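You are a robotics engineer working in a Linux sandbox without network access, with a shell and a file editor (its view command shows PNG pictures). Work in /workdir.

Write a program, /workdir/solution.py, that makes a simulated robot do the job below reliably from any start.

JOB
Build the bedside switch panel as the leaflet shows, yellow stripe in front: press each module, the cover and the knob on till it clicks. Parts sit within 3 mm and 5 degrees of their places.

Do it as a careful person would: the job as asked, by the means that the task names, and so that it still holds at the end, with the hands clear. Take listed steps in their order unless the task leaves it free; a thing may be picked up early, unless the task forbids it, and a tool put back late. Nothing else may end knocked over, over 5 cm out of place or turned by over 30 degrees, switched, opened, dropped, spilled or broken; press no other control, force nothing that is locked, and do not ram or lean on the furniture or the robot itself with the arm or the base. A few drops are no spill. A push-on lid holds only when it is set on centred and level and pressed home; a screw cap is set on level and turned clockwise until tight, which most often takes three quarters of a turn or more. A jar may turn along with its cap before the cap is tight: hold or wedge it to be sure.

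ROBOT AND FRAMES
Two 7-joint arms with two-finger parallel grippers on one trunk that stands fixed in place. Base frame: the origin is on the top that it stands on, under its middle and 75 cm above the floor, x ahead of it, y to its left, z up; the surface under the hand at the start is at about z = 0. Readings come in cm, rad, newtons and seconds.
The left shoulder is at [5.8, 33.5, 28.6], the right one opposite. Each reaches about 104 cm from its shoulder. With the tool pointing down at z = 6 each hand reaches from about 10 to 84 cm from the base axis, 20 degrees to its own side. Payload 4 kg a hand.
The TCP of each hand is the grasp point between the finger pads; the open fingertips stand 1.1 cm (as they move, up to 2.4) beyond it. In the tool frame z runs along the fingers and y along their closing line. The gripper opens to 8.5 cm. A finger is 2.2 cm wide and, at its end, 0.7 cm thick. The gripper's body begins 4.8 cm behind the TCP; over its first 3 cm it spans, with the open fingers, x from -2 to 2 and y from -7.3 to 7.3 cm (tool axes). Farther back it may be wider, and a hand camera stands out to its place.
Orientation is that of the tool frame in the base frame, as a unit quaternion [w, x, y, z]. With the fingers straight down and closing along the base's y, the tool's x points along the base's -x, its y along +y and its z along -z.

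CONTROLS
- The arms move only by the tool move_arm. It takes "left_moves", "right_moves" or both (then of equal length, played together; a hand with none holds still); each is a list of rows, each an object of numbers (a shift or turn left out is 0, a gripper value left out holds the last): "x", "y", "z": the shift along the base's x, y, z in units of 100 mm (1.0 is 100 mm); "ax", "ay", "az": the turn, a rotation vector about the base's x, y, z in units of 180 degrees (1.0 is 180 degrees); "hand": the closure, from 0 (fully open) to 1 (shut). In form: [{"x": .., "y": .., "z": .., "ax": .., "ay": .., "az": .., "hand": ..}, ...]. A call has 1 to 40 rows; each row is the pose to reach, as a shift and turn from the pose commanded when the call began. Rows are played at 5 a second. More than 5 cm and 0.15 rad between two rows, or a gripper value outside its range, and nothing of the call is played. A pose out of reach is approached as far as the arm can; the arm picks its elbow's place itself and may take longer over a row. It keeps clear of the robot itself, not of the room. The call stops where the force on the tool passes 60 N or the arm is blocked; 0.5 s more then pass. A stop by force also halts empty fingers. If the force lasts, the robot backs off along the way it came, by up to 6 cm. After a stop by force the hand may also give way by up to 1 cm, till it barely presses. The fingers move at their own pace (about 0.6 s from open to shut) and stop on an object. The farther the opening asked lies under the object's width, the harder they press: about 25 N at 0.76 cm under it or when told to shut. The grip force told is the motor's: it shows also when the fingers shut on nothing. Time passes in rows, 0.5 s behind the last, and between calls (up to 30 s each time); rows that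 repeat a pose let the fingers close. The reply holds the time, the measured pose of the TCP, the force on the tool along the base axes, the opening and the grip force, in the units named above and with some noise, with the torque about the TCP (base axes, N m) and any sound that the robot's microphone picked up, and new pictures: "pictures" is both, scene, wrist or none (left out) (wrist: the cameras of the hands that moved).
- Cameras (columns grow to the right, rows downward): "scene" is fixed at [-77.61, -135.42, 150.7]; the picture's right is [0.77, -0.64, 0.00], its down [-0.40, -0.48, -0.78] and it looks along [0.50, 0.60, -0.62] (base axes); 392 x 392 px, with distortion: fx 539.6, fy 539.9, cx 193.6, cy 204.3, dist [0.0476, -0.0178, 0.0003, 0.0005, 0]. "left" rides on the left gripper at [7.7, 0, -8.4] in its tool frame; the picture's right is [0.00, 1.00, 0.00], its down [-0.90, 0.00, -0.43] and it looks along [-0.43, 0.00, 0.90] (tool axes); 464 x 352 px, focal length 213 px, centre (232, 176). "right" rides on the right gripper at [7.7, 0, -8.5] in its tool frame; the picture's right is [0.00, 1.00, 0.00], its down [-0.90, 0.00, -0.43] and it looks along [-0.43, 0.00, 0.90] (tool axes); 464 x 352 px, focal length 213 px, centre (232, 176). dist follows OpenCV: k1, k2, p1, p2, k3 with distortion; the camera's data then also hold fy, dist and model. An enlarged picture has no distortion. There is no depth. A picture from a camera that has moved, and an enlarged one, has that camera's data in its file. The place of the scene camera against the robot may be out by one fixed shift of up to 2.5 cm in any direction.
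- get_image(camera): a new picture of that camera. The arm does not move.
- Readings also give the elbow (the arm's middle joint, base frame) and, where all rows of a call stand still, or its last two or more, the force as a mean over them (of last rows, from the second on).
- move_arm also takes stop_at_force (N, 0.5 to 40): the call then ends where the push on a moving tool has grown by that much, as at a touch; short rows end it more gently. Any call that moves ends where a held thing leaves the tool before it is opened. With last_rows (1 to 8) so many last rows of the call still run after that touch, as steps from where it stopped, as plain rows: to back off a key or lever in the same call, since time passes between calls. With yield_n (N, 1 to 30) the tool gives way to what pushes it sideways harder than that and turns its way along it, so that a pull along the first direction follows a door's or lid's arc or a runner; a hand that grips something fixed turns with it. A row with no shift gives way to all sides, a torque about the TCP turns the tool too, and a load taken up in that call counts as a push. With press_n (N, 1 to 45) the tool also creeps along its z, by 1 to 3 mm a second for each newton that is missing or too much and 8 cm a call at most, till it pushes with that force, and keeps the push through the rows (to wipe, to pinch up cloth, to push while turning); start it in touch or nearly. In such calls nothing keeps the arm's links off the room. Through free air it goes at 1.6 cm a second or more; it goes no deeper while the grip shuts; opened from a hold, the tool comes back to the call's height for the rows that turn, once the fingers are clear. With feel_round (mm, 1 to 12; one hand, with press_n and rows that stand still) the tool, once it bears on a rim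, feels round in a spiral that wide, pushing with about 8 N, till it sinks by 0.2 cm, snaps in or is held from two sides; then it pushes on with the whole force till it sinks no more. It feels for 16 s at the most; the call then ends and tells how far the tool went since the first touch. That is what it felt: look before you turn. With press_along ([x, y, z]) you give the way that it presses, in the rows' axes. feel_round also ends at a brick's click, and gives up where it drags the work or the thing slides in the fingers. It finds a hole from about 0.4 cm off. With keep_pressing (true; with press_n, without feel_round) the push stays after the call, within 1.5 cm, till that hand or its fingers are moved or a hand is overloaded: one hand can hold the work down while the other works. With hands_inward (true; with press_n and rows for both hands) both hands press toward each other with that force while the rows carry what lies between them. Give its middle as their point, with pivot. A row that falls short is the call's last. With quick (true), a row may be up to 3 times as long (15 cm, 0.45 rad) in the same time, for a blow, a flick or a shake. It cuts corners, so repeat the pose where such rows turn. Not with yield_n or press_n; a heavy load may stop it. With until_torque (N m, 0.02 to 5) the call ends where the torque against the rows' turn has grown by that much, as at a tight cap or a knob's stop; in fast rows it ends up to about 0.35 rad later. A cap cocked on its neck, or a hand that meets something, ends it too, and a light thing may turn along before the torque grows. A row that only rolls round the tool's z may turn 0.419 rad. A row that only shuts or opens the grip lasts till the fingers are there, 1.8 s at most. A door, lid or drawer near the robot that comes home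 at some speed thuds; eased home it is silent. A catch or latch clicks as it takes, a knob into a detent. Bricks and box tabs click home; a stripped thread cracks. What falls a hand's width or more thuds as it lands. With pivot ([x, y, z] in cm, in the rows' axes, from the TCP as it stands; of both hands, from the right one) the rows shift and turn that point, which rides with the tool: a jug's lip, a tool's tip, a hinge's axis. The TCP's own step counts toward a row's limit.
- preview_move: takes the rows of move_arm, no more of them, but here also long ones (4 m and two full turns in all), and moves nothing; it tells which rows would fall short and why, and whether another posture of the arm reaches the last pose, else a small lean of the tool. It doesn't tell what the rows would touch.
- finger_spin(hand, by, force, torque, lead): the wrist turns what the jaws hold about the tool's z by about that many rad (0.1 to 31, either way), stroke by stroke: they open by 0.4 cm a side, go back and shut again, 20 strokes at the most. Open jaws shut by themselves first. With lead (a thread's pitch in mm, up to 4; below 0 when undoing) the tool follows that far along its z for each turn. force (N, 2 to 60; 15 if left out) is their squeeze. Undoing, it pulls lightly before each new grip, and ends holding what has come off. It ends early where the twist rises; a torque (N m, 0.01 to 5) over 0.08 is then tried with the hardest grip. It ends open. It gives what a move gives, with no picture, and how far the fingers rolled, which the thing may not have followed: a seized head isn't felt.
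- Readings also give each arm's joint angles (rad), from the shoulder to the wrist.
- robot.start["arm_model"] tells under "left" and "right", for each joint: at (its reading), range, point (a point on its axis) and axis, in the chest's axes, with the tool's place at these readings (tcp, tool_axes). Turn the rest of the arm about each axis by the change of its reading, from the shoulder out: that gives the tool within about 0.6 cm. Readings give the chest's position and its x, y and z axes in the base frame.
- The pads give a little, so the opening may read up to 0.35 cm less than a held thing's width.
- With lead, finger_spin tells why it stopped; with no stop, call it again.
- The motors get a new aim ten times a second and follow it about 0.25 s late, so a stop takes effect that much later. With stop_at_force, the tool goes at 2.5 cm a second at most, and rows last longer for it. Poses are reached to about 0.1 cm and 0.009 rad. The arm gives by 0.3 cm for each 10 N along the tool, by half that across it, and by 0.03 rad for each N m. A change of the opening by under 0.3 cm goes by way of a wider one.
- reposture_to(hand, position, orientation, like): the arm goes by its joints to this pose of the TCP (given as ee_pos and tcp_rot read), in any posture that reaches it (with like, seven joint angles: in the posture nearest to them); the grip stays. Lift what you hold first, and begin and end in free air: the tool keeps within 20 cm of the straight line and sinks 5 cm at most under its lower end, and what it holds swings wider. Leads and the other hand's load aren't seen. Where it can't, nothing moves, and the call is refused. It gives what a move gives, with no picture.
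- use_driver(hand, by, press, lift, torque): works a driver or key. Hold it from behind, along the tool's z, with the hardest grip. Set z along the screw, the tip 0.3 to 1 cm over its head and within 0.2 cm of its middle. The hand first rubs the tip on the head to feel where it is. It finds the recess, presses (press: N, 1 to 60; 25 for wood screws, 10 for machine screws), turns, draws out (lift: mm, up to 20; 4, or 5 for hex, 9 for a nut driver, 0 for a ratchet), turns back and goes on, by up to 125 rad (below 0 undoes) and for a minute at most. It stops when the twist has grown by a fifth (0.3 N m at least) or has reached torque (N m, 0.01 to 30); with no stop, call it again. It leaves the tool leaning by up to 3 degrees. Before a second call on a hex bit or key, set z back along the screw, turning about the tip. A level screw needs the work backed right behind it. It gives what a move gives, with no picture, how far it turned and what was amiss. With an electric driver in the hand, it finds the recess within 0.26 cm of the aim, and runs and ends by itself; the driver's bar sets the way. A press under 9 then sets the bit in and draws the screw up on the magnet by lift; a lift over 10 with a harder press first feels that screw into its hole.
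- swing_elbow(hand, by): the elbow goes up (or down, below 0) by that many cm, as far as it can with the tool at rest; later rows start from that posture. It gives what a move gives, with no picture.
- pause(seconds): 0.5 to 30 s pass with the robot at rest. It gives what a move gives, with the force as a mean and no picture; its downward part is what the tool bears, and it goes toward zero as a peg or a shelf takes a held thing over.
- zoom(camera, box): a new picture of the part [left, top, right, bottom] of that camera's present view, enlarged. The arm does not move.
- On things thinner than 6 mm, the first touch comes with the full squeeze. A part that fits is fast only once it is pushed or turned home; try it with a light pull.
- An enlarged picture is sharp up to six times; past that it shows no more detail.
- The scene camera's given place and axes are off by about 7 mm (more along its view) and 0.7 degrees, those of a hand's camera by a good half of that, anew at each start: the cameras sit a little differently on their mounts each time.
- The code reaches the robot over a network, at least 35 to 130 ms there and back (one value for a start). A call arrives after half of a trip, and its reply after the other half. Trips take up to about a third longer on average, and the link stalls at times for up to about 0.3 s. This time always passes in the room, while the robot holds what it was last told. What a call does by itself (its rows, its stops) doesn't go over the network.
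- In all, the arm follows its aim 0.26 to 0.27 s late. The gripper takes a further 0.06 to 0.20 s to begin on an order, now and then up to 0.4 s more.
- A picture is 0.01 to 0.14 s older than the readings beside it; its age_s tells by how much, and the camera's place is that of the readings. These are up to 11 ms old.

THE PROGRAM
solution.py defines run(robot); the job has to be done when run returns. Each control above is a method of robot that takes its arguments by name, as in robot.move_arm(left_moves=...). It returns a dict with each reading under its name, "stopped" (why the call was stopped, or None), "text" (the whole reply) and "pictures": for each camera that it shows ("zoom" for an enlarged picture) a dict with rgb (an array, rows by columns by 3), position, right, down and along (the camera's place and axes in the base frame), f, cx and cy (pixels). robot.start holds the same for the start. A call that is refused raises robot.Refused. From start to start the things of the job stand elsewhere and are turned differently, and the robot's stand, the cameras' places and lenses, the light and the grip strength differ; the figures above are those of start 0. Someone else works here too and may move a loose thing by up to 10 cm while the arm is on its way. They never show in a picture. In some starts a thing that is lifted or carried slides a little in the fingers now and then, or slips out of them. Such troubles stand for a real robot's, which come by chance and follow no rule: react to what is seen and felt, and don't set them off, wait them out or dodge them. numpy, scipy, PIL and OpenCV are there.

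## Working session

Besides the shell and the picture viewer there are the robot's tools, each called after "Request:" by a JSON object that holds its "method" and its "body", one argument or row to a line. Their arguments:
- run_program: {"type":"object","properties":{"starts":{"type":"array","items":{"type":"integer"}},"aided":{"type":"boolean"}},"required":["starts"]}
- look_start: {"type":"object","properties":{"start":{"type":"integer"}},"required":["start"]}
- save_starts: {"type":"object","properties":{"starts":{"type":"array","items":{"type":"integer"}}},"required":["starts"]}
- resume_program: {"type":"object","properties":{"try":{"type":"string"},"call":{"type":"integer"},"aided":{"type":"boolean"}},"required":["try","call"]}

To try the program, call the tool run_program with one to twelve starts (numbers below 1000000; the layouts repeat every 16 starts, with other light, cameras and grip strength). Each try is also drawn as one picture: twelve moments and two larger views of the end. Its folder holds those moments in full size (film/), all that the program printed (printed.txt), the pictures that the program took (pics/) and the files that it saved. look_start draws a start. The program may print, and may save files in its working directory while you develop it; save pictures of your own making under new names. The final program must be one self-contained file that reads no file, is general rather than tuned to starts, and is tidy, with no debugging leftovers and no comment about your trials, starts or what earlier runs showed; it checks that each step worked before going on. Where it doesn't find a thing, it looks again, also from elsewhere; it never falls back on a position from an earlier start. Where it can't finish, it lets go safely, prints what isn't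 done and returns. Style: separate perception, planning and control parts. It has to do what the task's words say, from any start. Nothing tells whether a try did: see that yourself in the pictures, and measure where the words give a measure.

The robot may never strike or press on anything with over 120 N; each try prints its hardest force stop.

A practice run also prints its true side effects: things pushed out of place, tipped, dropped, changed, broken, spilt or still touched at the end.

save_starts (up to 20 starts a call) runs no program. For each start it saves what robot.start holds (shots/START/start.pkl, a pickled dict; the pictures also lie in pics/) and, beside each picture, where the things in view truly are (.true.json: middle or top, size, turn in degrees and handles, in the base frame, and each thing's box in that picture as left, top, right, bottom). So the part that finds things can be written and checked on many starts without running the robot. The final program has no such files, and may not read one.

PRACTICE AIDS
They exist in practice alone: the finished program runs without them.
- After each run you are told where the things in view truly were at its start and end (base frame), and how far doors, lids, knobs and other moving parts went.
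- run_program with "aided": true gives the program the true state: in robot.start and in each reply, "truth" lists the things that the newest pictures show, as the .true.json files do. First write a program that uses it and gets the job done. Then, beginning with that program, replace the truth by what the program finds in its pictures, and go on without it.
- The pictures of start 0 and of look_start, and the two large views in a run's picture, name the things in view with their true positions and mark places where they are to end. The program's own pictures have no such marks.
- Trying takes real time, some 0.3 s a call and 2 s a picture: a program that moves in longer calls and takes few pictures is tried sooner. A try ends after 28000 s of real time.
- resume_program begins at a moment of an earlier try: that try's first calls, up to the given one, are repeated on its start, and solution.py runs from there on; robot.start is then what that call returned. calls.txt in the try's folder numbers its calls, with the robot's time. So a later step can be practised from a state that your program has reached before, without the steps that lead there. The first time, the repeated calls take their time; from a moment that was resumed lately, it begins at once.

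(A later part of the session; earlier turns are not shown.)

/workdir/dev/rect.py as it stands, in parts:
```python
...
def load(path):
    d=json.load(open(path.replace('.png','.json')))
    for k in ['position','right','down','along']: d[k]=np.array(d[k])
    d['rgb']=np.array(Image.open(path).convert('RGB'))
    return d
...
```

```bash
cd /workdir; cat dev/kin.py dev/rect.py dev/mont.py dev/fitframe.py dev/fitmods.py dev/fitall.py; cat solution.py
```

```text
import sys; sys.path.insert(0,'dev')
from base import *
class Kin:
    def __init__(s, start, side):
        m=start['arm_model'][side]; c=np.array(start['chest position'])
        s.at=np.array(m['at']); s.lim=np.array(m['range']); s.pt=np.array(m['point'])+c; s.ax=np.array(m['axis']); s.ax/=np.linalg.norm(s.ax,axis=1)[:,None]
        s.tcp=np.array(m['tcp'])+c; s.R0=np.array(m['tool_axes']).T
    def fk(s,q):
        R=np.eye(3); t=np.zeros(3); P=[];A=[]
        Rs=Rot.from_rotvec(s.ax*(np.array(q)-s.at)[:,None]).as_matrix()
        for i in range(7):
            P.append(R@s.pt[i]+t); A.append(R@s.ax[i])
            t=t+R@(s.pt[i]-Rs[i]@s.pt[i]); R=R@Rs[i]
        return R@s.tcp+t,R@s.R0,np.array(P),np.array(A)
if __name__=='__main__':
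    np.set_printoptions(precision=3,suppress=True,linewidth=160)
    for st in [0,7]:
      d=pickle.load(open(f'shots/{st}/start.pkl','rb'))
      for side in ['left','right']:
        k=Kin(d,side)
        p,R,P,A=k.fk(np.zeros(7)); print(side,p,R,np.hstack([P,A]),sep='\n')
    d=pickle.load(open(f'shots/0/start.pkl','rb'));k=Kin(d,'left')
    for q in [[0.002, 1.508, -1.581, 1.958, 1.511, 1.553, 1.18],[0.908, 0.398, -0.147, 1.93, 0.077, 0.819, -1.093],[-0.929, 1.522, -2.274, 2.45, 0.99, 1.691, 3.06]]:
        print(k.fk(q)[0],k.fk(q)[2][3])
import sys; sys.path.insert(0,'dev')
from base import *
import json
from PIL import Image, ImageDraw
def load(path):
    d=json.load(open(path.replace('.png','.json')))
    for k in ['position','right','down','along']: d[k]=np.array(d[k])
    d['rgb']=np.array(Image.open(path).convert('RGB'))
    return d
def ortho(pic,c,yaw,z,w,h,s):
    # part frame: u along yaw, v = u rotated +90; picture shows u to the right and v up
    R=rz(yaw); U,V=np.meshgrid((np.arange(int(w*s))+.5)/s-w/2, h/2-(np.arange(int(h*s))+.5)/s)
    P=np.stack([U,V,0*U],-1).reshape(-1,3)@R.T+[c[0],c[1],z]
    q=project(pic,P).reshape(U.shape+(2,)).astype(np.float32)-0.5
    return cv2.remap(pic['rgb'],q[...,0],q[...,1],cv2.INTER_CUBIC)
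def grid(im,w,h,s,step=1.0,gain=1.6):
    im=Image.fromarray(np.clip(im*gain,0,255).astype(np.uint8)); d=ImageDraw.Draw(im)
    for u in np.arange(-30,30,step):
        x=(u+w/2)*s; d.line([x,0,x,10],fill=(0,255,0)); d.text((x+2,10),f'{u:g}',fill=(0,255,0))
        y=(h/2-u)*s; d.line([0,y,10,y],fill=(0,255,0)); d.text((12,y-5),f'{u:g}',fill=(0,255,0))
    return np.array(im)
if __name__=='__main__':
    p='runs/004_start0/pics/'
    ims=[grid(ortho(load(p+n),(24.6,-0.2),-91,3.5,26,11,55),26,11,55) for n in ['020_zoom.png','021_zoom.png','022_zoom.png']]
    Image.fromarray(np.vstack(ims)).save('view/a.png')
    ims=[grid(ortho(load(p+n),c,y,z,6,6,80),6,6,80,0.5) for n,c,y,z in [('014_zoom.png',(22,22),-90,4.1),('015_zoom.png',(22,32),-90,4.2),('016_zoom.png',(29.3,31),-52,4.2),('017_zoom.png',(29.5,24.6),158,4.1),('007_zoom.png',(22,-22),-90,4.1),('006_zoom.png',(22,-32),-90,2.4)]]
    Image.fromarray(np.vstack([np.hstack(ims[:3]),np.hstack(ims[3:])])).save('view/b.png')
import sys, numpy as np
from PIL import Image, ImageDraw
def mont(files, out, cols=2, scale=1.0, rot=False):
    ims=[Image.open(f).convert('RGB') for f in files]
    if rot: ims=[i.rotate(180) for i in ims]
    w=int(max(i.width for i in ims)*scale); h=int(max(i.height for i in ims)*scale)
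    rows=(len(ims)+cols-1)//cols
    M=Image.new('RGB',(w*cols,h*rows))
    for k,i in enumerate(ims):
        j=i.resize((int(i.width*scale),int(i.height*scale)),Image.LANCZOS)
        ImageDraw.Draw(j).text((3,3),'/'.join(files[k].split('/')[-3:]),fill=(255,255,0))
        M.paste(j,((k%cols)*w,(k//cols)*h))
    M.save(out)
if __name__=='__main__':
    mont(sys.argv[5:],sys.argv[1],int(sys.argv[2]),float(sys.argv[3]),sys.argv[4]=='r')
import sys; sys.path.insert(0,'dev')
from eng import *
import pickle
from base import qmat
from PIL import Image
np.set_printoptions(precision=3,suppress=True,linewidth=170)
G=dict(gl=21.0,gw=5.7,zb=3.0,ol=3.92,sw=1.98,bw=4.2,p=2.22,pb=6.66,sl=12.0,sh=0.8,sv=-4.05,L=24.4,W=9.4,zt=3.5)
def frame(g):
    s=Shape(1e9)
    s.step=0.5
    zc,th=(g['zt']+g['zb'])/2,g['zt']-g['zb']
    N=lambda n: setattr(s,'step',n)
    N(0.613)
    s.tag='grid'; s.outline((0,0,zc),(g['gl'],g['gw'],th),-1,0.45,upright=False)
    s.tag='hole'; N(0.413)
    for u,w in [(-g['pb'],g['bw'])]+[(k*g['p'],g['sw']) for k in (-1.5,-.5,.5,1.5)]+[(g['pb'],g['bw'])]:
        s.outline((u,0,zc),(w,g['ol'],th),-1,0.35,hole=True)
    N(0.613)
    s.tag='stripe'; s.patch((0,g['sv'],g['zb']),(g['sl'],g['sh']),-1)
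    s.tag='box'; s.outline((0,0,g['zb']/2),(g['L'],g['W'],g['zb']),1,0.9,upright=False,only=1)
    s.solid((0,0,3.25),(21,5.7,.5))
    s.done(); s.solids=np.array([[0,k*2.4,3.25,10.5,.45,.25] for k in (-1,1)]+[[k*9.65,0,3.25,.85,2.85,.25] for k in (-1,1)])
    return s
if __name__=='__main__':
    out=pickle.load(open('runs/005_start0/out.pkl','rb'))
    V=[View(o[3],pose(o[4],qmat(o[5]))) for o in out if o[0]=='frame' and o[2]=='zoom']
    keys=list(G); g0=np.array([G[k] for k in keys])
    T0=pose((24.6,-.2,0))@turn('z',-91)
    x=np.zeros(10+len(keys))
    def unpack(x): return twist(x[:6]),T0@twist([x[6],x[7],0,0,0,x[8]]),1+x[9],dict(zip(keys,g0+x[10:]))
    for it,reach in enumerate([10,8,5,3,2,2,2]):
        M,T,fs,g=unpack(x); sh=frame(g)
        for v in V: v.mount=M
        ms=[match(v,sh,T,reach) for v in V]
        def res(x):
            M,T,fs,g=unpack(x); s=frame(g); assert len(s.P)==len(sh.P)
            return np.concatenate([((v.project(apply(T,s.P[i]),v.given@M,fs)-m)*n).sum(1) for v,(i,m,n,w) in zip(V,ms)])
        prior=np.r_[np.zeros(9),1e12,np.full(len(keys),1e8 if it<3 else 1)]
        x,r,H=gauss_newton(res,x,np.concatenate([m[3] for m in ms]),max(.5,reach/3),prior)
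        print(reach,x[:10],np.median(abs(r)))
    M,T,fs,g=unpack(x)
    print({k:round(float(v),3) for k,v in g.items()}); print(T)
    tags=np.concatenate([sh.tags[m[0]] for m in ms])
    for t in set(tags): print(t,np.median(r[tags==t]),np.median(abs(r[tags==t])))
    sh=frame(g)
    for v in V:
        v.mount=M; y=np.zeros(3)
        for _ in range(2):
            i,m,n,w=match(v,sh,T,2)
            y,r,H=gauss_newton(lambda y:((v.project(apply(T@twist([y[0],y[1],0,0,0,y[2]]),sh.P[i]))-m)*n).sum(1),y,w,.5)
        print(y*[1,1,57.3],np.median(abs(r)))
    pickle.dump(M,open('dev/mount0L.pkl','wb'))
    ims=[overlay(V[k],[(sh,T)],2,1.0) for k in (0,2,3,5)]
    Image.fromarray(np.vstack([np.hstack(ims[:2]),np.hstack(ims[2:])])).save('view/a.png')
import sys; sys.path.insert(0,'dev')
from eng import *
import pickle, glob
from base import qmat
from rect import load
from PIL import Image
np.set_printoptions(precision=3,suppress=True,linewidth=170)
G=dict(w=2.2,W=4.44,l=4.5,z0=2.4,z1=3.3,bw=1.8,BW=4.05,bl=3.7,fr=1.8,d0=.08,dd=.03,fa=50.,wv=-1.35,ww=1.0,wl=.5,wz=3.45,cv=.9,cw=1.3,cl=.6)
def module(kind,g):
    s=Shape(0.25); s.name=kind
    big=kind in('fan','pin'); w=g['W'] if big else g['w']; bw=g['BW'] if big else g['bw']
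    s.tag='plate'; s.outline((0,0,(g['z0']+g['z1'])/2),(w,g['l'],g['z1']-g['z0']),0,0.25)
    s.tag='body'; s.outline((0,0,g['z0']/2),(bw,g['bl'],g['z0']),0,0.4)
    s.solid((0,0,(g['z0']+g['z1'])/2),(w,g['l'],g['z1']-g['z0'])); s.solid((0,0,g['z0']/2+.05),(bw,g['bl'],g['z0']+.1))
    s.tag='decal'
    if kind=='fan':
        for k in range(5):
            a=math.radians(90+(2-k)*g['fa']); s.ring(np.array([g['fr']*math.cos(a),g['fr']*math.sin(a),g['z1']]),g['d0']+k*g['dd'],-1,8)
        s.solid((0,0,3.8),(.7,.7,1))
    if kind in('light','privacy'):
        s.patch((0,g['wv'],g['wz']),(g['ww'],g['wl']),0); s.solid((0,1,3.35),(1.8,1.9,.3))
    if kind=='charger':
        for k in(-1,1): s.patch((0,k*g['cv'],g['z1']),(g['cw'],g['cl']),-1)
    return s.done()
if __name__=='__main__':
    M=pickle.load(open('dev/mount0L.pkl','rb'))
    V=[View(o[3],pose(o[4],qmat(o[5]))) for o in pickle.load(open('runs/005_start0/out.pkl','rb')) if o[0]=='mods' and o[2]=='zoom' and o[3]['f']>1000][:8]
    for n in [14,15,16,17,27,28,29,30]:
        v=View(load(f'runs/004_start0/pics/{n:03d}_zoom.png')); V.append(v)
    for v in V: v.mount=M
    parts=[('fan',22,22,-90),('light',22,32,-90),('privacy',29.3,31,-52),('charger',29.5,24.6,158)]
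    T0=[pose((x,y,.8))@turn('z',a) for _,x,y,a in parts]
    keys=list(G); g0=np.array([G[k] for k in keys]); G['fa']=50
    x=np.zeros(12+len(keys))
    def unpack(x): return [T@twist([x[3*i],x[3*i+1],0,0,0,x[3*i+2]]) for i,T in enumerate(T0)],dict(zip(keys,g0+x[12:]))
    for it,reach in enumerate([12,10,8,6,5,4,3,3]):
        Ts,g=unpack(x); sh=[module(p[0],g) for p in parts]
        ms=[(v,k%4,match(v,sh[k%4],Ts[k%4],reach)) for k,v in enumerate(V)]
        def res(x):
            Ts,g=unpack(x); sh=[module(p[0],g) for p in parts]
            return np.concatenate([((v.project(apply(Ts[k],sh[k].P[i]))-m)*n).sum(1) for v,k,(i,m,n,w) in ms])
        prior=np.r_[np.zeros(12),np.full(len(keys),1e8 if it<1 else .01)]
        x,r,H=gauss_newton(res,x,np.concatenate([m[2][3] for m in ms]),max(1.,reach/3),prior,2)
        print(reach,x[:12],np.median(abs(r)))
    Ts,g=unpack(x); sh=[module(p[0],g) for p in parts]
    print({k:round(float(v),3) for k,v in g.items()})
    ims=[overlay(v,[(sh[k%4],Ts[k%4])],1,1.5) for k,v in enumerate(V)]
    Image.fromarray(np.vstack([np.hstack(ims[4*i:4*i+4]) for i in range(4)])).save('view/a.png')
import sys; sys.path.insert(0,'dev')
from eng import *
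import pickle
from base import qmat
from rect import load
import fitframe as FF, fitmods as FM
M0=pickle.load(open('dev/mount0L.pkl','rb'))
out=pickle.load(open('runs/005_start0/out.pkl','rb'))
V=[(View(o[3],pose(o[4],qmat(o[5]))),4) for o in out if o[0]=='frame' and o[2]=='zoom']
V+=[(View(o[3],pose(o[4],qmat(o[5]))),k%4) for k,o in enumerate([o for o in out if o[0]=='mods' and o[2]=='zoom' and o[3]['f']>1000][:8])]
V+=[(View(load(f'runs/004_start0/pics/{n:03d}_zoom.png')),k) for n,k in [(14,0),(15,1),(16,2),(17,3),(27,0),(29,2),(20,4),(21,4),(22,4),(24,4),(25,4)]]
parts=[('fan',22,22,-90,.8),('light',22,32,-90,.8),('privacy',29.3,31,-52,.8),('charger',29.5,24.6,158,.8),('frame',24.64,-.185,-91.3,0)]
T0=[pose((x,y,z))@turn('z',a) for _,x,y,a,z in parts]
G=dict(FM.G); G.update(w=2.15,W=4.4,l=4.46,z0=2.3,bw=1.7,BW=3.95,bl=3.7)
G.update({'f_'+k:v for k,v in dict(gl=21.2,gw=5.8,zb=3.05,ol=3.9,sw=1.98,bw=4.22,p=2.25,pb=6.75,sl=12,sh=.8,sv=-4.05,L=24.35,W=9.35,zt=3.5).items()})
keys=list(G); g0=np.array([G[k] for k in keys])
def unpack(x):
    g=dict(zip(keys,g0+x[22:]))
    return twist(x[15:21]),1+x[21],[T@twist([x[3*i],x[3*i+1],0,0,0,x[3*i+2]]) for i,T in enumerate(T0)],g
cache={}
def shapes(g):
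    a=tuple(v for k,v in g.items() if k[:2]!='f_'); b=tuple(v for k,v in g.items() if k[:2]=='f_')
    if a not in cache: cache[a]=[FM.module(p[0],g) for p in parts[:4]]
    if b not in cache: cache[b]=[FF.frame({k[2:]:v for k,v in g.items() if k[:2]=='f_'})]
    return cache[a]+cache[b]
x=np.zeros(22+len(keys)); x[15:21]=[.11,.23,-.12,-.003,.001,-.003]
for it,reach in enumerate([8,6,4,3,3]):
    M,fs,Ts,g=unpack(x); sh=shapes(g)
    for v,k in V: v.mount=M
    ms=[(v,k,match(v,sh[k],Ts[k],reach)) for v,k in V]
    def res(x):
        M,fs,Ts,g=unpack(x); sh=shapes(g)
        return np.concatenate([((v.project(apply(Ts[k],sh[k].P[i]),v.given@M,fs)-m)*n).sum(1) for v,k,(i,m,n,w) in ms])
    prior=np.r_[np.zeros(21),1e12 if len(sys.argv)<2 else 0,np.full(len(keys),1e8 if it<1 else .01)]
    x,r,H=gauss_newton(res,x,np.concatenate([m[2][3] for m in ms]),max(.8,reach/4),prior,2)
print(x[15:22],np.median(abs(r)))
M,fs,Ts,g=unpack(x)
print({k:round(float(v),3) for k,v in g.items()})
for T in Ts: print(T[:3,3],np.degrees(np.arctan2(T[1,0],T[0,0])))
pickle.dump(M,open('dev/mount0Lb.pkl','wb'))
import numpy as np, pickle, cv2, math
from scipy.spatial.transform import Rotation as Rot

DOWN = np.array([[-1., 0, 0], [0, 1, 0], [0, 0, -1]])

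def qmat(q):
    return Rot.from_quat([q[1], q[2], q[3], q[0]]).as_matrix()

def rz(deg):
    return Rot.from_euler('z', deg, degrees=True).as_matrix()
def ry(deg):
    return Rot.from_euler('y', deg, degrees=True).as_matrix()
def rx(deg):
    return Rot.from_euler('x', deg, degrees=True).as_matrix()

class Arm:
    def __init__(self, robot, side):
        self.robot, self.side = robot, side
        self.p = np.array(robot.start[side + '_ee_pos'], float)
        self.R = qmat(robot.start[side + '_tcp_rot'])
        self.last = robot.start
    def rows(self, p, R, step=3.0, astep=0.13, hand=None):
        dp = np.array(p, float) - self.p
        rv = Rot.from_matrix(R @ self.R.T).as_rotvec()
        n = max(1, int(math.ceil(max(np.linalg.norm(dp) / step, np.linalg.norm(rv) / astep))))
        out = []
        for i in range(1, n + 1):
            a = i / n
            r = dict(x=dp[0]*a/10, y=dp[1]*a/10, z=dp[2]*a/10, ax=rv[0]*a/math.pi, ay=rv[1]*a/math.pi, az=rv[2]*a/math.pi)
            if hand is not None: r['hand'] = hand
            out.append({k: float(v) for k, v in r.items()})
        return out
    def go(self, p, R=None, step=3.0, hand=None, hold=1, **kw):
        R = self.R if R is None else R
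        rows = self.rows(p, R, step, hand=hand)
        rows += [rows[-1]] * hold
        r = self.robot.move_arm(**{self.side + '_moves': rows}, **kw)
        self.last = r
        if r['stopped']:
            print('STOP', r['stopped'])
            self.p = np.array(r[self.side + '_ee_pos'], float); self.R = qmat(r[self.side + '_tcp_rot'])
        else:
            self.p, self.R = np.array(p, float), R
        return r

def save(name, obj):
    pickle.dump(obj, open(name + '.pkl', 'wb'))

def project(pic, P):
    d = np.atleast_2d(P) - pic['position']
    z = d @ pic['along']
    return np.stack([pic['cx'] + pic['f'] * (d @ pic['right']) / z, pic['cy'] + pic['f'] * (d @ pic['down']) / z], -1)

def zoom_at(robot, side, pic, P, k):
    u, v = project(pic, P)[0]
    w, h = 464 / k, 352 / k
    l = min(max(u - w / 2, 0), 464 - w); t = min(max(v - h / 2, 0), 352 - h)
    return robot.zoom(camera=side, box=[float(l), float(t), float(l + w), float(t + h)])['pictures']['zoom']

CAM_P = np.array([7.7, 0, -8.45]); CAM_A = np.array([-0.43, 0, 0.903])
def view_pose(P, dist, yaw, tilt):
    """tool pose whose camera looks at P from dist; tilt 25.5 looks straight down"""
    R = rz(yaw) @ ry(tilt) @ DOWN
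    c = np.array(P, float) - dist * (R @ CAM_A)
    return c - R @ CAM_P, R
def brief(r, side):
    return ' '.join(f'{k}={r[side + "_" + k]}' for k in ['ee_pos', 'tcp_rot', 'wrist_force', 'wrist_torque', 'finger_gap', 'grip_force', 'joint angles', 'elbow']) + f' t={r["time_s"]}'
def extra(r):
    return [l for l in r['text'].split('\n') if not l.startswith(('left_', 'right_', 'chest', 'time_s'))]
def hand_for(gap): return float(np.clip(1 - gap / 8.5, 0, 1))
def things(r, names=('module', 'frame', 'cover plate', 'knob')):
    return [(t['name'], t['centre'], t['yaw'], t['tilt']) for t in r.get('truth', []) if any(t['name'].endswith(n) for n in names)]
def say(tag, r, s='left'): print(tag, ' '.join(f'{k}={r[s + "_" + k]}' for k in ['ee_pos', 'tcp_rot', 'wrist_force', 'wrist_torque', 'finger_gap', 'grip_force']), r['time_s'], [e for e in extra(r) if 'allow a turn' not in e], [(k, r[k]) for k in r if not k.startswith(('left', 'right', 'chest', 'time', 'text', 'stopped', 'pictures', 'truth'))])
def quat(R):
    q = Rot.from_matrix(R).as_quat(); return [float(q[3]), float(q[0]), float(q[1]), float(q[2])]

def run(robot):
    L, Rr = Arm(robot, 'left'), Arm(robot, 'right')
    out = []
    Rr.go([30, -30, 32], DOWN)
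    L.go([30, 19, 30], DOWN)
    R90 = rz(90) @ DOWN
    r = robot.reposture_to(hand='left', position=[31.05, 19.05, 14], orientation=quat(R90), like=[0.5, 0.3, 0, 2.25, 0, 0.6, 1.0]); print(r['text'])
    L.p, L.R = np.array([31.05, 19.05, 14]), R90
    r = robot.preview_move(left_moves=L.rows([31.05, 19.05, 5.45], R90)); print({k: v for k, v in r.items() if k != 'truth'})
    r = robot.preview_move(left_moves=L.rows([17, 32, 5.45], R90)); print({k: v for k, v in r.items() if k != 'truth'})
    r = robot.preview_move(left_moves=L.rows([14, 0, 5.45], R90)); print({k: v for k, v in r.items() if k != 'truth'})
    r = L.go([31.05, 19.05, 12], R90, hand=hand_for(5.8), hold=3); print(brief(r, 'left'))
    r = L.go([31.05, 19.05, 5.45], hold=3); say('down', r)
    r = L.go(L.p, hand=1.0, hold=0); say('grip', r)
    r = L.go([31.05, 19.05, 10], hold=3); say('lift', r)
    Fp = np.array([24.64, -0.186, 0]); FR = rz(-91.15)
    s = Fp + FR @ [-3.375, 0, 0]
    Rs = rz(90 - 1.15) @ DOWN
    goal = np.array([s[0], s[1], 8.6]); print(goal)
    r = L.go(goal, Rs, hold=1); say('hover', r)
    r = robot.pause(seconds=1); say('pause', r)
    for k in range(5):
        r = L.go(L.p + goal - r['left_ee_pos'], hold=1); say(f'fix cmd {np.round(L.p - goal, 2)}', r)
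    for d in [0.03, 0.03, 0.03, 0.03, 0.03, 0.03, -0.03, -0.03, -0.03, -0.03, -0.03, -0.03]:
        r = L.go(L.p + [d, 0, 0], hold=1); say(f'step cmd {np.round(L.p - goal, 2)}', r)
    r = L.go(L.p - [0, 0, 1.6], step=0.2, stop_at_force=12); say('in', r)
    for k in range(16):
        r = L.go(L.p - [0, 0, 0.15], hold=2); say(f'press {L.p[2]:.2f}', r)
        if r['left_wrist_force'][2] > 32: break
    r = L.go(np.r_[L.p[:2], r['left_ee_pos'][2]], hold=2, pictures='wrist'); say('ease', r); print(things(r))
    for k in range(4):
        r = L.go(L.p + [0, 0, 0.12], hold=2); say('pull', r)
    r = L.go(L.p - [0, 0, 0.4], hold=2, pictures='wrist'); say('back', r); print(things(r))
    r = L.go(L.p, hand=hand_for(5.8), hold=0); say('open', r)
    r = L.go(L.p + [0, 0, 6], pictures='wrist', hold=2); say('up', r); print(things(r))
    r = robot.swing_elbow(hand='left', by=10); print(r['text'])
```

```bash
cd /workdir; ls start0/pics shots/0 shots/0/pics runs/005_start0/pics | head -100; python3 - <<'E'
import json
d=json.load(open('shots/0/pics/000_scene.true.json')) if False else None
import glob
print(glob.glob('shots/0/pics/*'))
for f in glob.glob('shots/0/pics/*scene*true*'):
    d=json.load(open(f))
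    for t in (d if isinstance(d,list) else d.get('things',d)): print(t)
E
python3 dev/mont.py view/a.png 3 1.4 n start0/pics/000_scene.png start0/pics/000_left.png start0/pics/000_right.png
```

```text
runs/005_start0/pics:
000_left.json
000_left.png
000_right.json
000_right.png
000_scene.json
000_scene.png
003_left.json
003_left.png
005_zoom.json
005_zoom.png
006_left.json
006_left.png
007_zoom.json
007_zoom.png
008_left.json
008_left.png
009_zoom.json
009_zoom.png
010_left.json
010_left.png
012_zoom.json
012_zoom.png
013_left.json
013_left.png
014_zoom.json
014_zoom.png
015_left.json
015_left.png
017_zoom.json
017_zoom.png
018_left.json
018_left.png
019_zoom.json
019_zoom.png
020_left.json
020_left.png
022_zoom.json
022_zoom.png
023_left.json
023_left.png
024_zoom.json
024_zoom.png
025_left.json
025_left.png
027_zoom.json
027_zoom.png
028_left.json
028_left.png
029_zoom.json
029_zoom.png
030_zoom.json
030_zoom.png
031_zoom.json
031_zoom.png
032_zoom.json
032_zoom.png
033_zoom.json
033_zoom.png
034_left.json
034_left.png
035_zoom.json
035_zoom.png
036_zoom.json
036_zoom.png
038_zoom.json
038_zoom.png
039_zoom.json
039_zoom.png
040_zoom.json
040_zoom.png
041_left.json
041_left.png
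042_zoom.json
042_zoom.png
043_zoom.json
043_zoom.png
044_zoom.json
044_zoom.png
045_zoom.json
045_zoom.png
046_zoom.json
046_zoom.png
053_left.json
053_left.png
058_left.json
058_left.png
063_left.json
063_left.png
068_left.json
068_left.png
073_left.json
073_left.png

shots/0:
pics
start.pkl

shots/0/pics:
000_left.json
['shots/0/pics/000_scene.png', 'shots/0/pics/000_left.json', 'shots/0/pics/000_left.png', 'shots/0/pics/000_scene.json', 'shots/0/pics/000_scene.true.json', 'shots/0/pics/000_right.true.json', 'shots/0/pics/000_right.png', 'shots/0/pics/000_left.true.json', 'shots/0/pics/000_right.json']
{'name': 'switch frame', 'centre': [24.6, -0.2, 1.8], 'size': [24.4, 9.4, 3.5], 'yaw': -91.0, 'tilt': 0, 'foot_top_z': [0.0, 3.5], 'box': [148, 208, 184, 244]}
{'name': 'fan module', 'centre': [22.0, 22.0, 3.0], 'size': [4.4, 4.5, 4.3], 'yaw': -90.0, 'tilt': 0, 'foot_top_z': [0.8, 5.1], 'box': [130, 198, 144, 212]}
{'name': 'light module', 'centre': [31.0, 19.0, 2.6], 'size': [2.2, 4.5, 3.6], 'yaw': -90.0, 'tilt': 0, 'foot_top_z': [0.8, 4.4], 'box': [153, 194, 163, 205]}
{'name': 'light module', 'centre': [22.0, 32.0, 2.6], 'size': [2.2, 4.5, 3.6], 'yaw': -90.0, 'tilt': 0, 'foot_top_z': [0.8, 4.4], 'box': [119, 188, 130, 199]}
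{'name': 'privacy module', 'centre': [29.3, 31.0, 2.6], 'size': [2.2, 4.5, 3.6], 'yaw': -52.0, 'tilt': 0, 'foot_top_z': [0.8, 4.4], 'box': [135, 183, 143, 194]}
{'name': 'charger module', 'centre': [29.5, 24.6, 2.5], 'size': [2.2, 4.5, 3.3], 'yaw': 158.0, 'tilt': 0, 'foot_top_z': [0.8, 4.1], 'box': [144, 189, 152, 201]}
{'name': 'three pin module', 'centre': [22.0, -22.0, 2.5], 'size': [4.4, 4.5, 3.3], 'yaw': -90.0, 'tilt': 0, 'foot_top_z': [0.8, 4.1], 'box': [201, 252, 210, 267]}
{'name': 'fan knob', 'centre': [22.0, -32.0, 1.6], 'size': [2.6, 2.6, 1.6], 'yaw': -90.0, 'tilt': 0, 'foot_top_z': [0.8, 2.4], 'box': [216, 271, 223, 279]}
{'name': 'cover plate', 'centre': [31.0, -27.0, 2.1], 'size': [21.6, 5.9, 1.0], 'yaw': -90.0, 'tilt': 0, 'foot_top_z': [1.6, 2.6], 'box': [207, 239, 250, 276]}
{'name': 'kettle switch', 'centre': [47.8, 18.4, 19.7], 'handles': [[47.8, 17.4, 20.1]], 'moves': 'turns', 'axis': [1.0, -0.05, 0.0], 'pivot': [47.9, 19.8, 20.3], 'now': 0.0, 'shut_open': [0.0, 14.0], 'box': [185, 152, 192, 158]}
{'name': 'kettle lid', 'centre': [48.4, 28.6, 19.2], 'handles': [[48.4, 28.6, 20.0]], 'moves': 'turns', 'axis': [1.0, -0.05, 0.0], 'pivot': [48.1, 23.7, 19.9], 'now': -0.0, 'shut_open': [0.0, 80.0], 'box': [164, 140, 185, 152]}
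{'name': 'kettle', 'centre': [48.2, 25.8, 10.8], 'size': [21.1, 15.6, 18.5], 'yaw': -93.0, 'tilt': 0, 'foot_top_z': [1.5, 20.0], 'handles': [[47.7, 16.4, 12.7]], 'box': [158, 141, 195, 187]}
{'name': 'switch panel leaflet', 'centre': [51.2, -27.7, 13.3], 'size': [42.0, 19.3, 26.5], 'yaw': -90.0, 'tilt': 0, 'foot_top_z': [0.0, 26.5], 'box': [215, 160, 324, 279]}
{'name': 'kettle base', 'centre': [48.3, 28.5, 1.2], 'size': [16.6, 16.6, 2.4], 'yaw': -93.0, 'tilt': 0, 'foot_top_z': [0.0, 2.4], 'box': [158, 178, 193, 190]}
{'name': 'kettle cord', 'centre': [59.2, 15.6, 0.4], 'corners': [[67.9, 41.0, 3.3], [62.6, 38.6, 0.3], [57.0, -3.0, 0.3], [61.1, -4.3, 0.3]], 'top_z': 4.1, 'box': [189, 149, 230, 203]}
{'name': 'kettle plug', 'centre': [67.9, 41.0, 7.0], 'size': [3.7, 4.1, 2.5], 'yaw': -90.0, 'tilt': 90, 'foot_top_z': [5.0, 9.1], 'box': [188, 138, 194, 149]}
```

View /workdir/view/a.png

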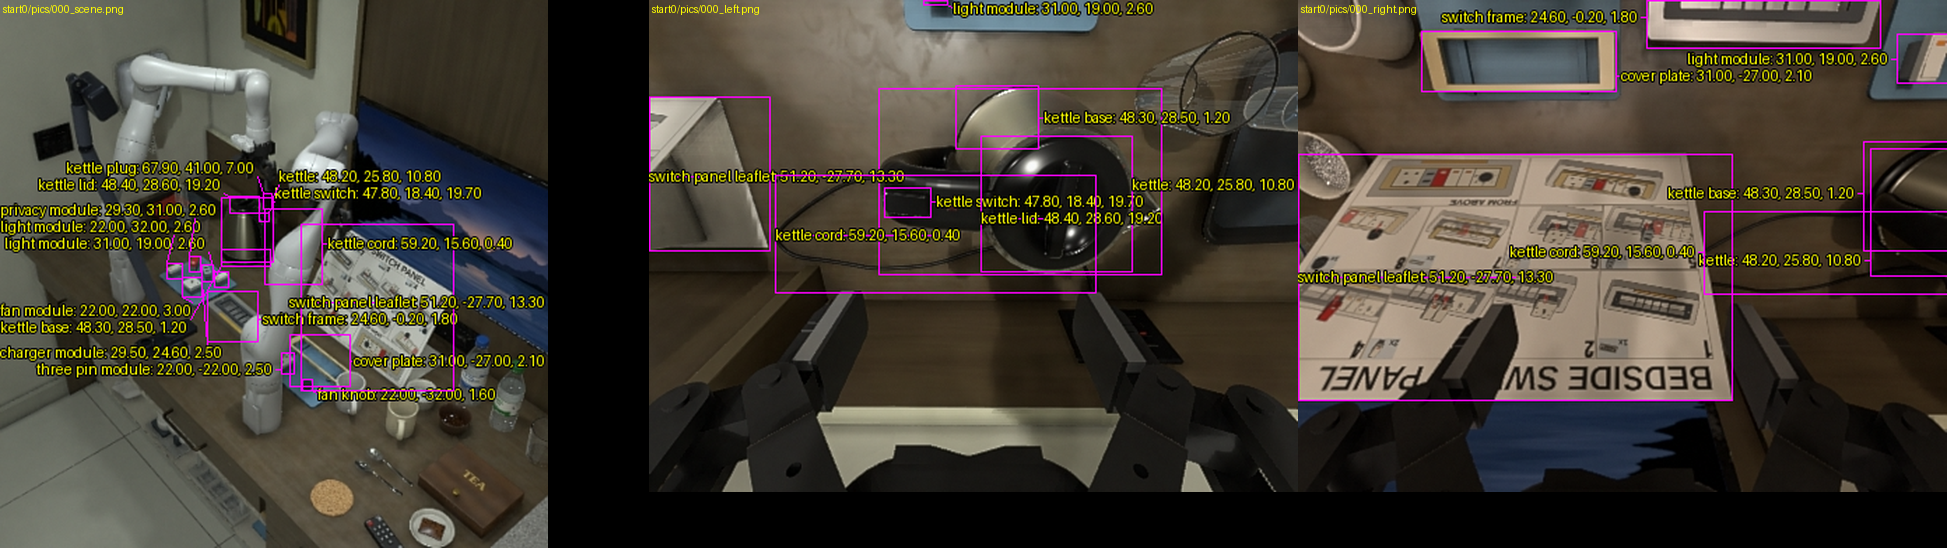

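```bash
cd /workdir; ls runs/004_start0/pics/*.png runs/002_start0/pics/*.png runs/003_start15/pics/*.png| tr '\n' ' '; P=runs/004_start0/pics; python3 dev/mont.py view/a.png 4 1.0 r $(ls $P/*.png | sed -n '4,19p')
```

```text
runs/002_start0/pics/000_left.png runs/002_start0/pics/000_right.png runs/002_start0/pics/000_scene.png runs/002_start0/pics/001_right.png runs/002_start0/pics/002_zoom.png runs/002_start0/pics/003_zoom.png runs/002_start0/pics/004_zoom.png runs/002_start0/pics/005_zoom.png runs/002_start0/pics/007_left.png runs/002_start0/pics/009_left.png runs/003_start15/pics/000_left.png runs/003_start15/pics/000_right.png runs/003_start15/pics/000_scene.png runs/004_start0/pics/000_left.png runs/004_start0/pics/000_right.png runs/004_start0/pics/000_scene.png runs/004_start0/pics/001_right.png runs/004_start0/pics/002_zoom.png runs/004_start0/pics/003_zoom.png runs/004_start0/pics/004_right.png runs/004_start0/pics/006_zoom.png runs/004_start0/pics/007_zoom.png runs/004_start0/pics/008_right.png runs/004_start0/pics/009_zoom.png runs/004_start0/pics/013_left.png runs/004_start0/pics/014_zoom.png runs/004_start0/pics/015_zoom.png runs/004_start0/pics/016_zoom.png runs/004_start0/pics/017_zoom.png runs/004_start0/pics/018_left.png runs/004_start0/pics/020_zoom.png runs/004_start0/pics/021_zoom.png runs/004_start0/pics/022_zoom.png runs/004_start0/pics/023_left.png runs/004_start0/pics/024_zoom.png runs/004_start0/pics/025_zoom.png runs/004_start0/pics/026_left.png runs/004_start0/pics/027_zoom.png runs/004_start0/pics/028_zoom.png runs/004_start0/pics/029_zoom.png runs/004_start0/pics/030_zoom.png 
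```

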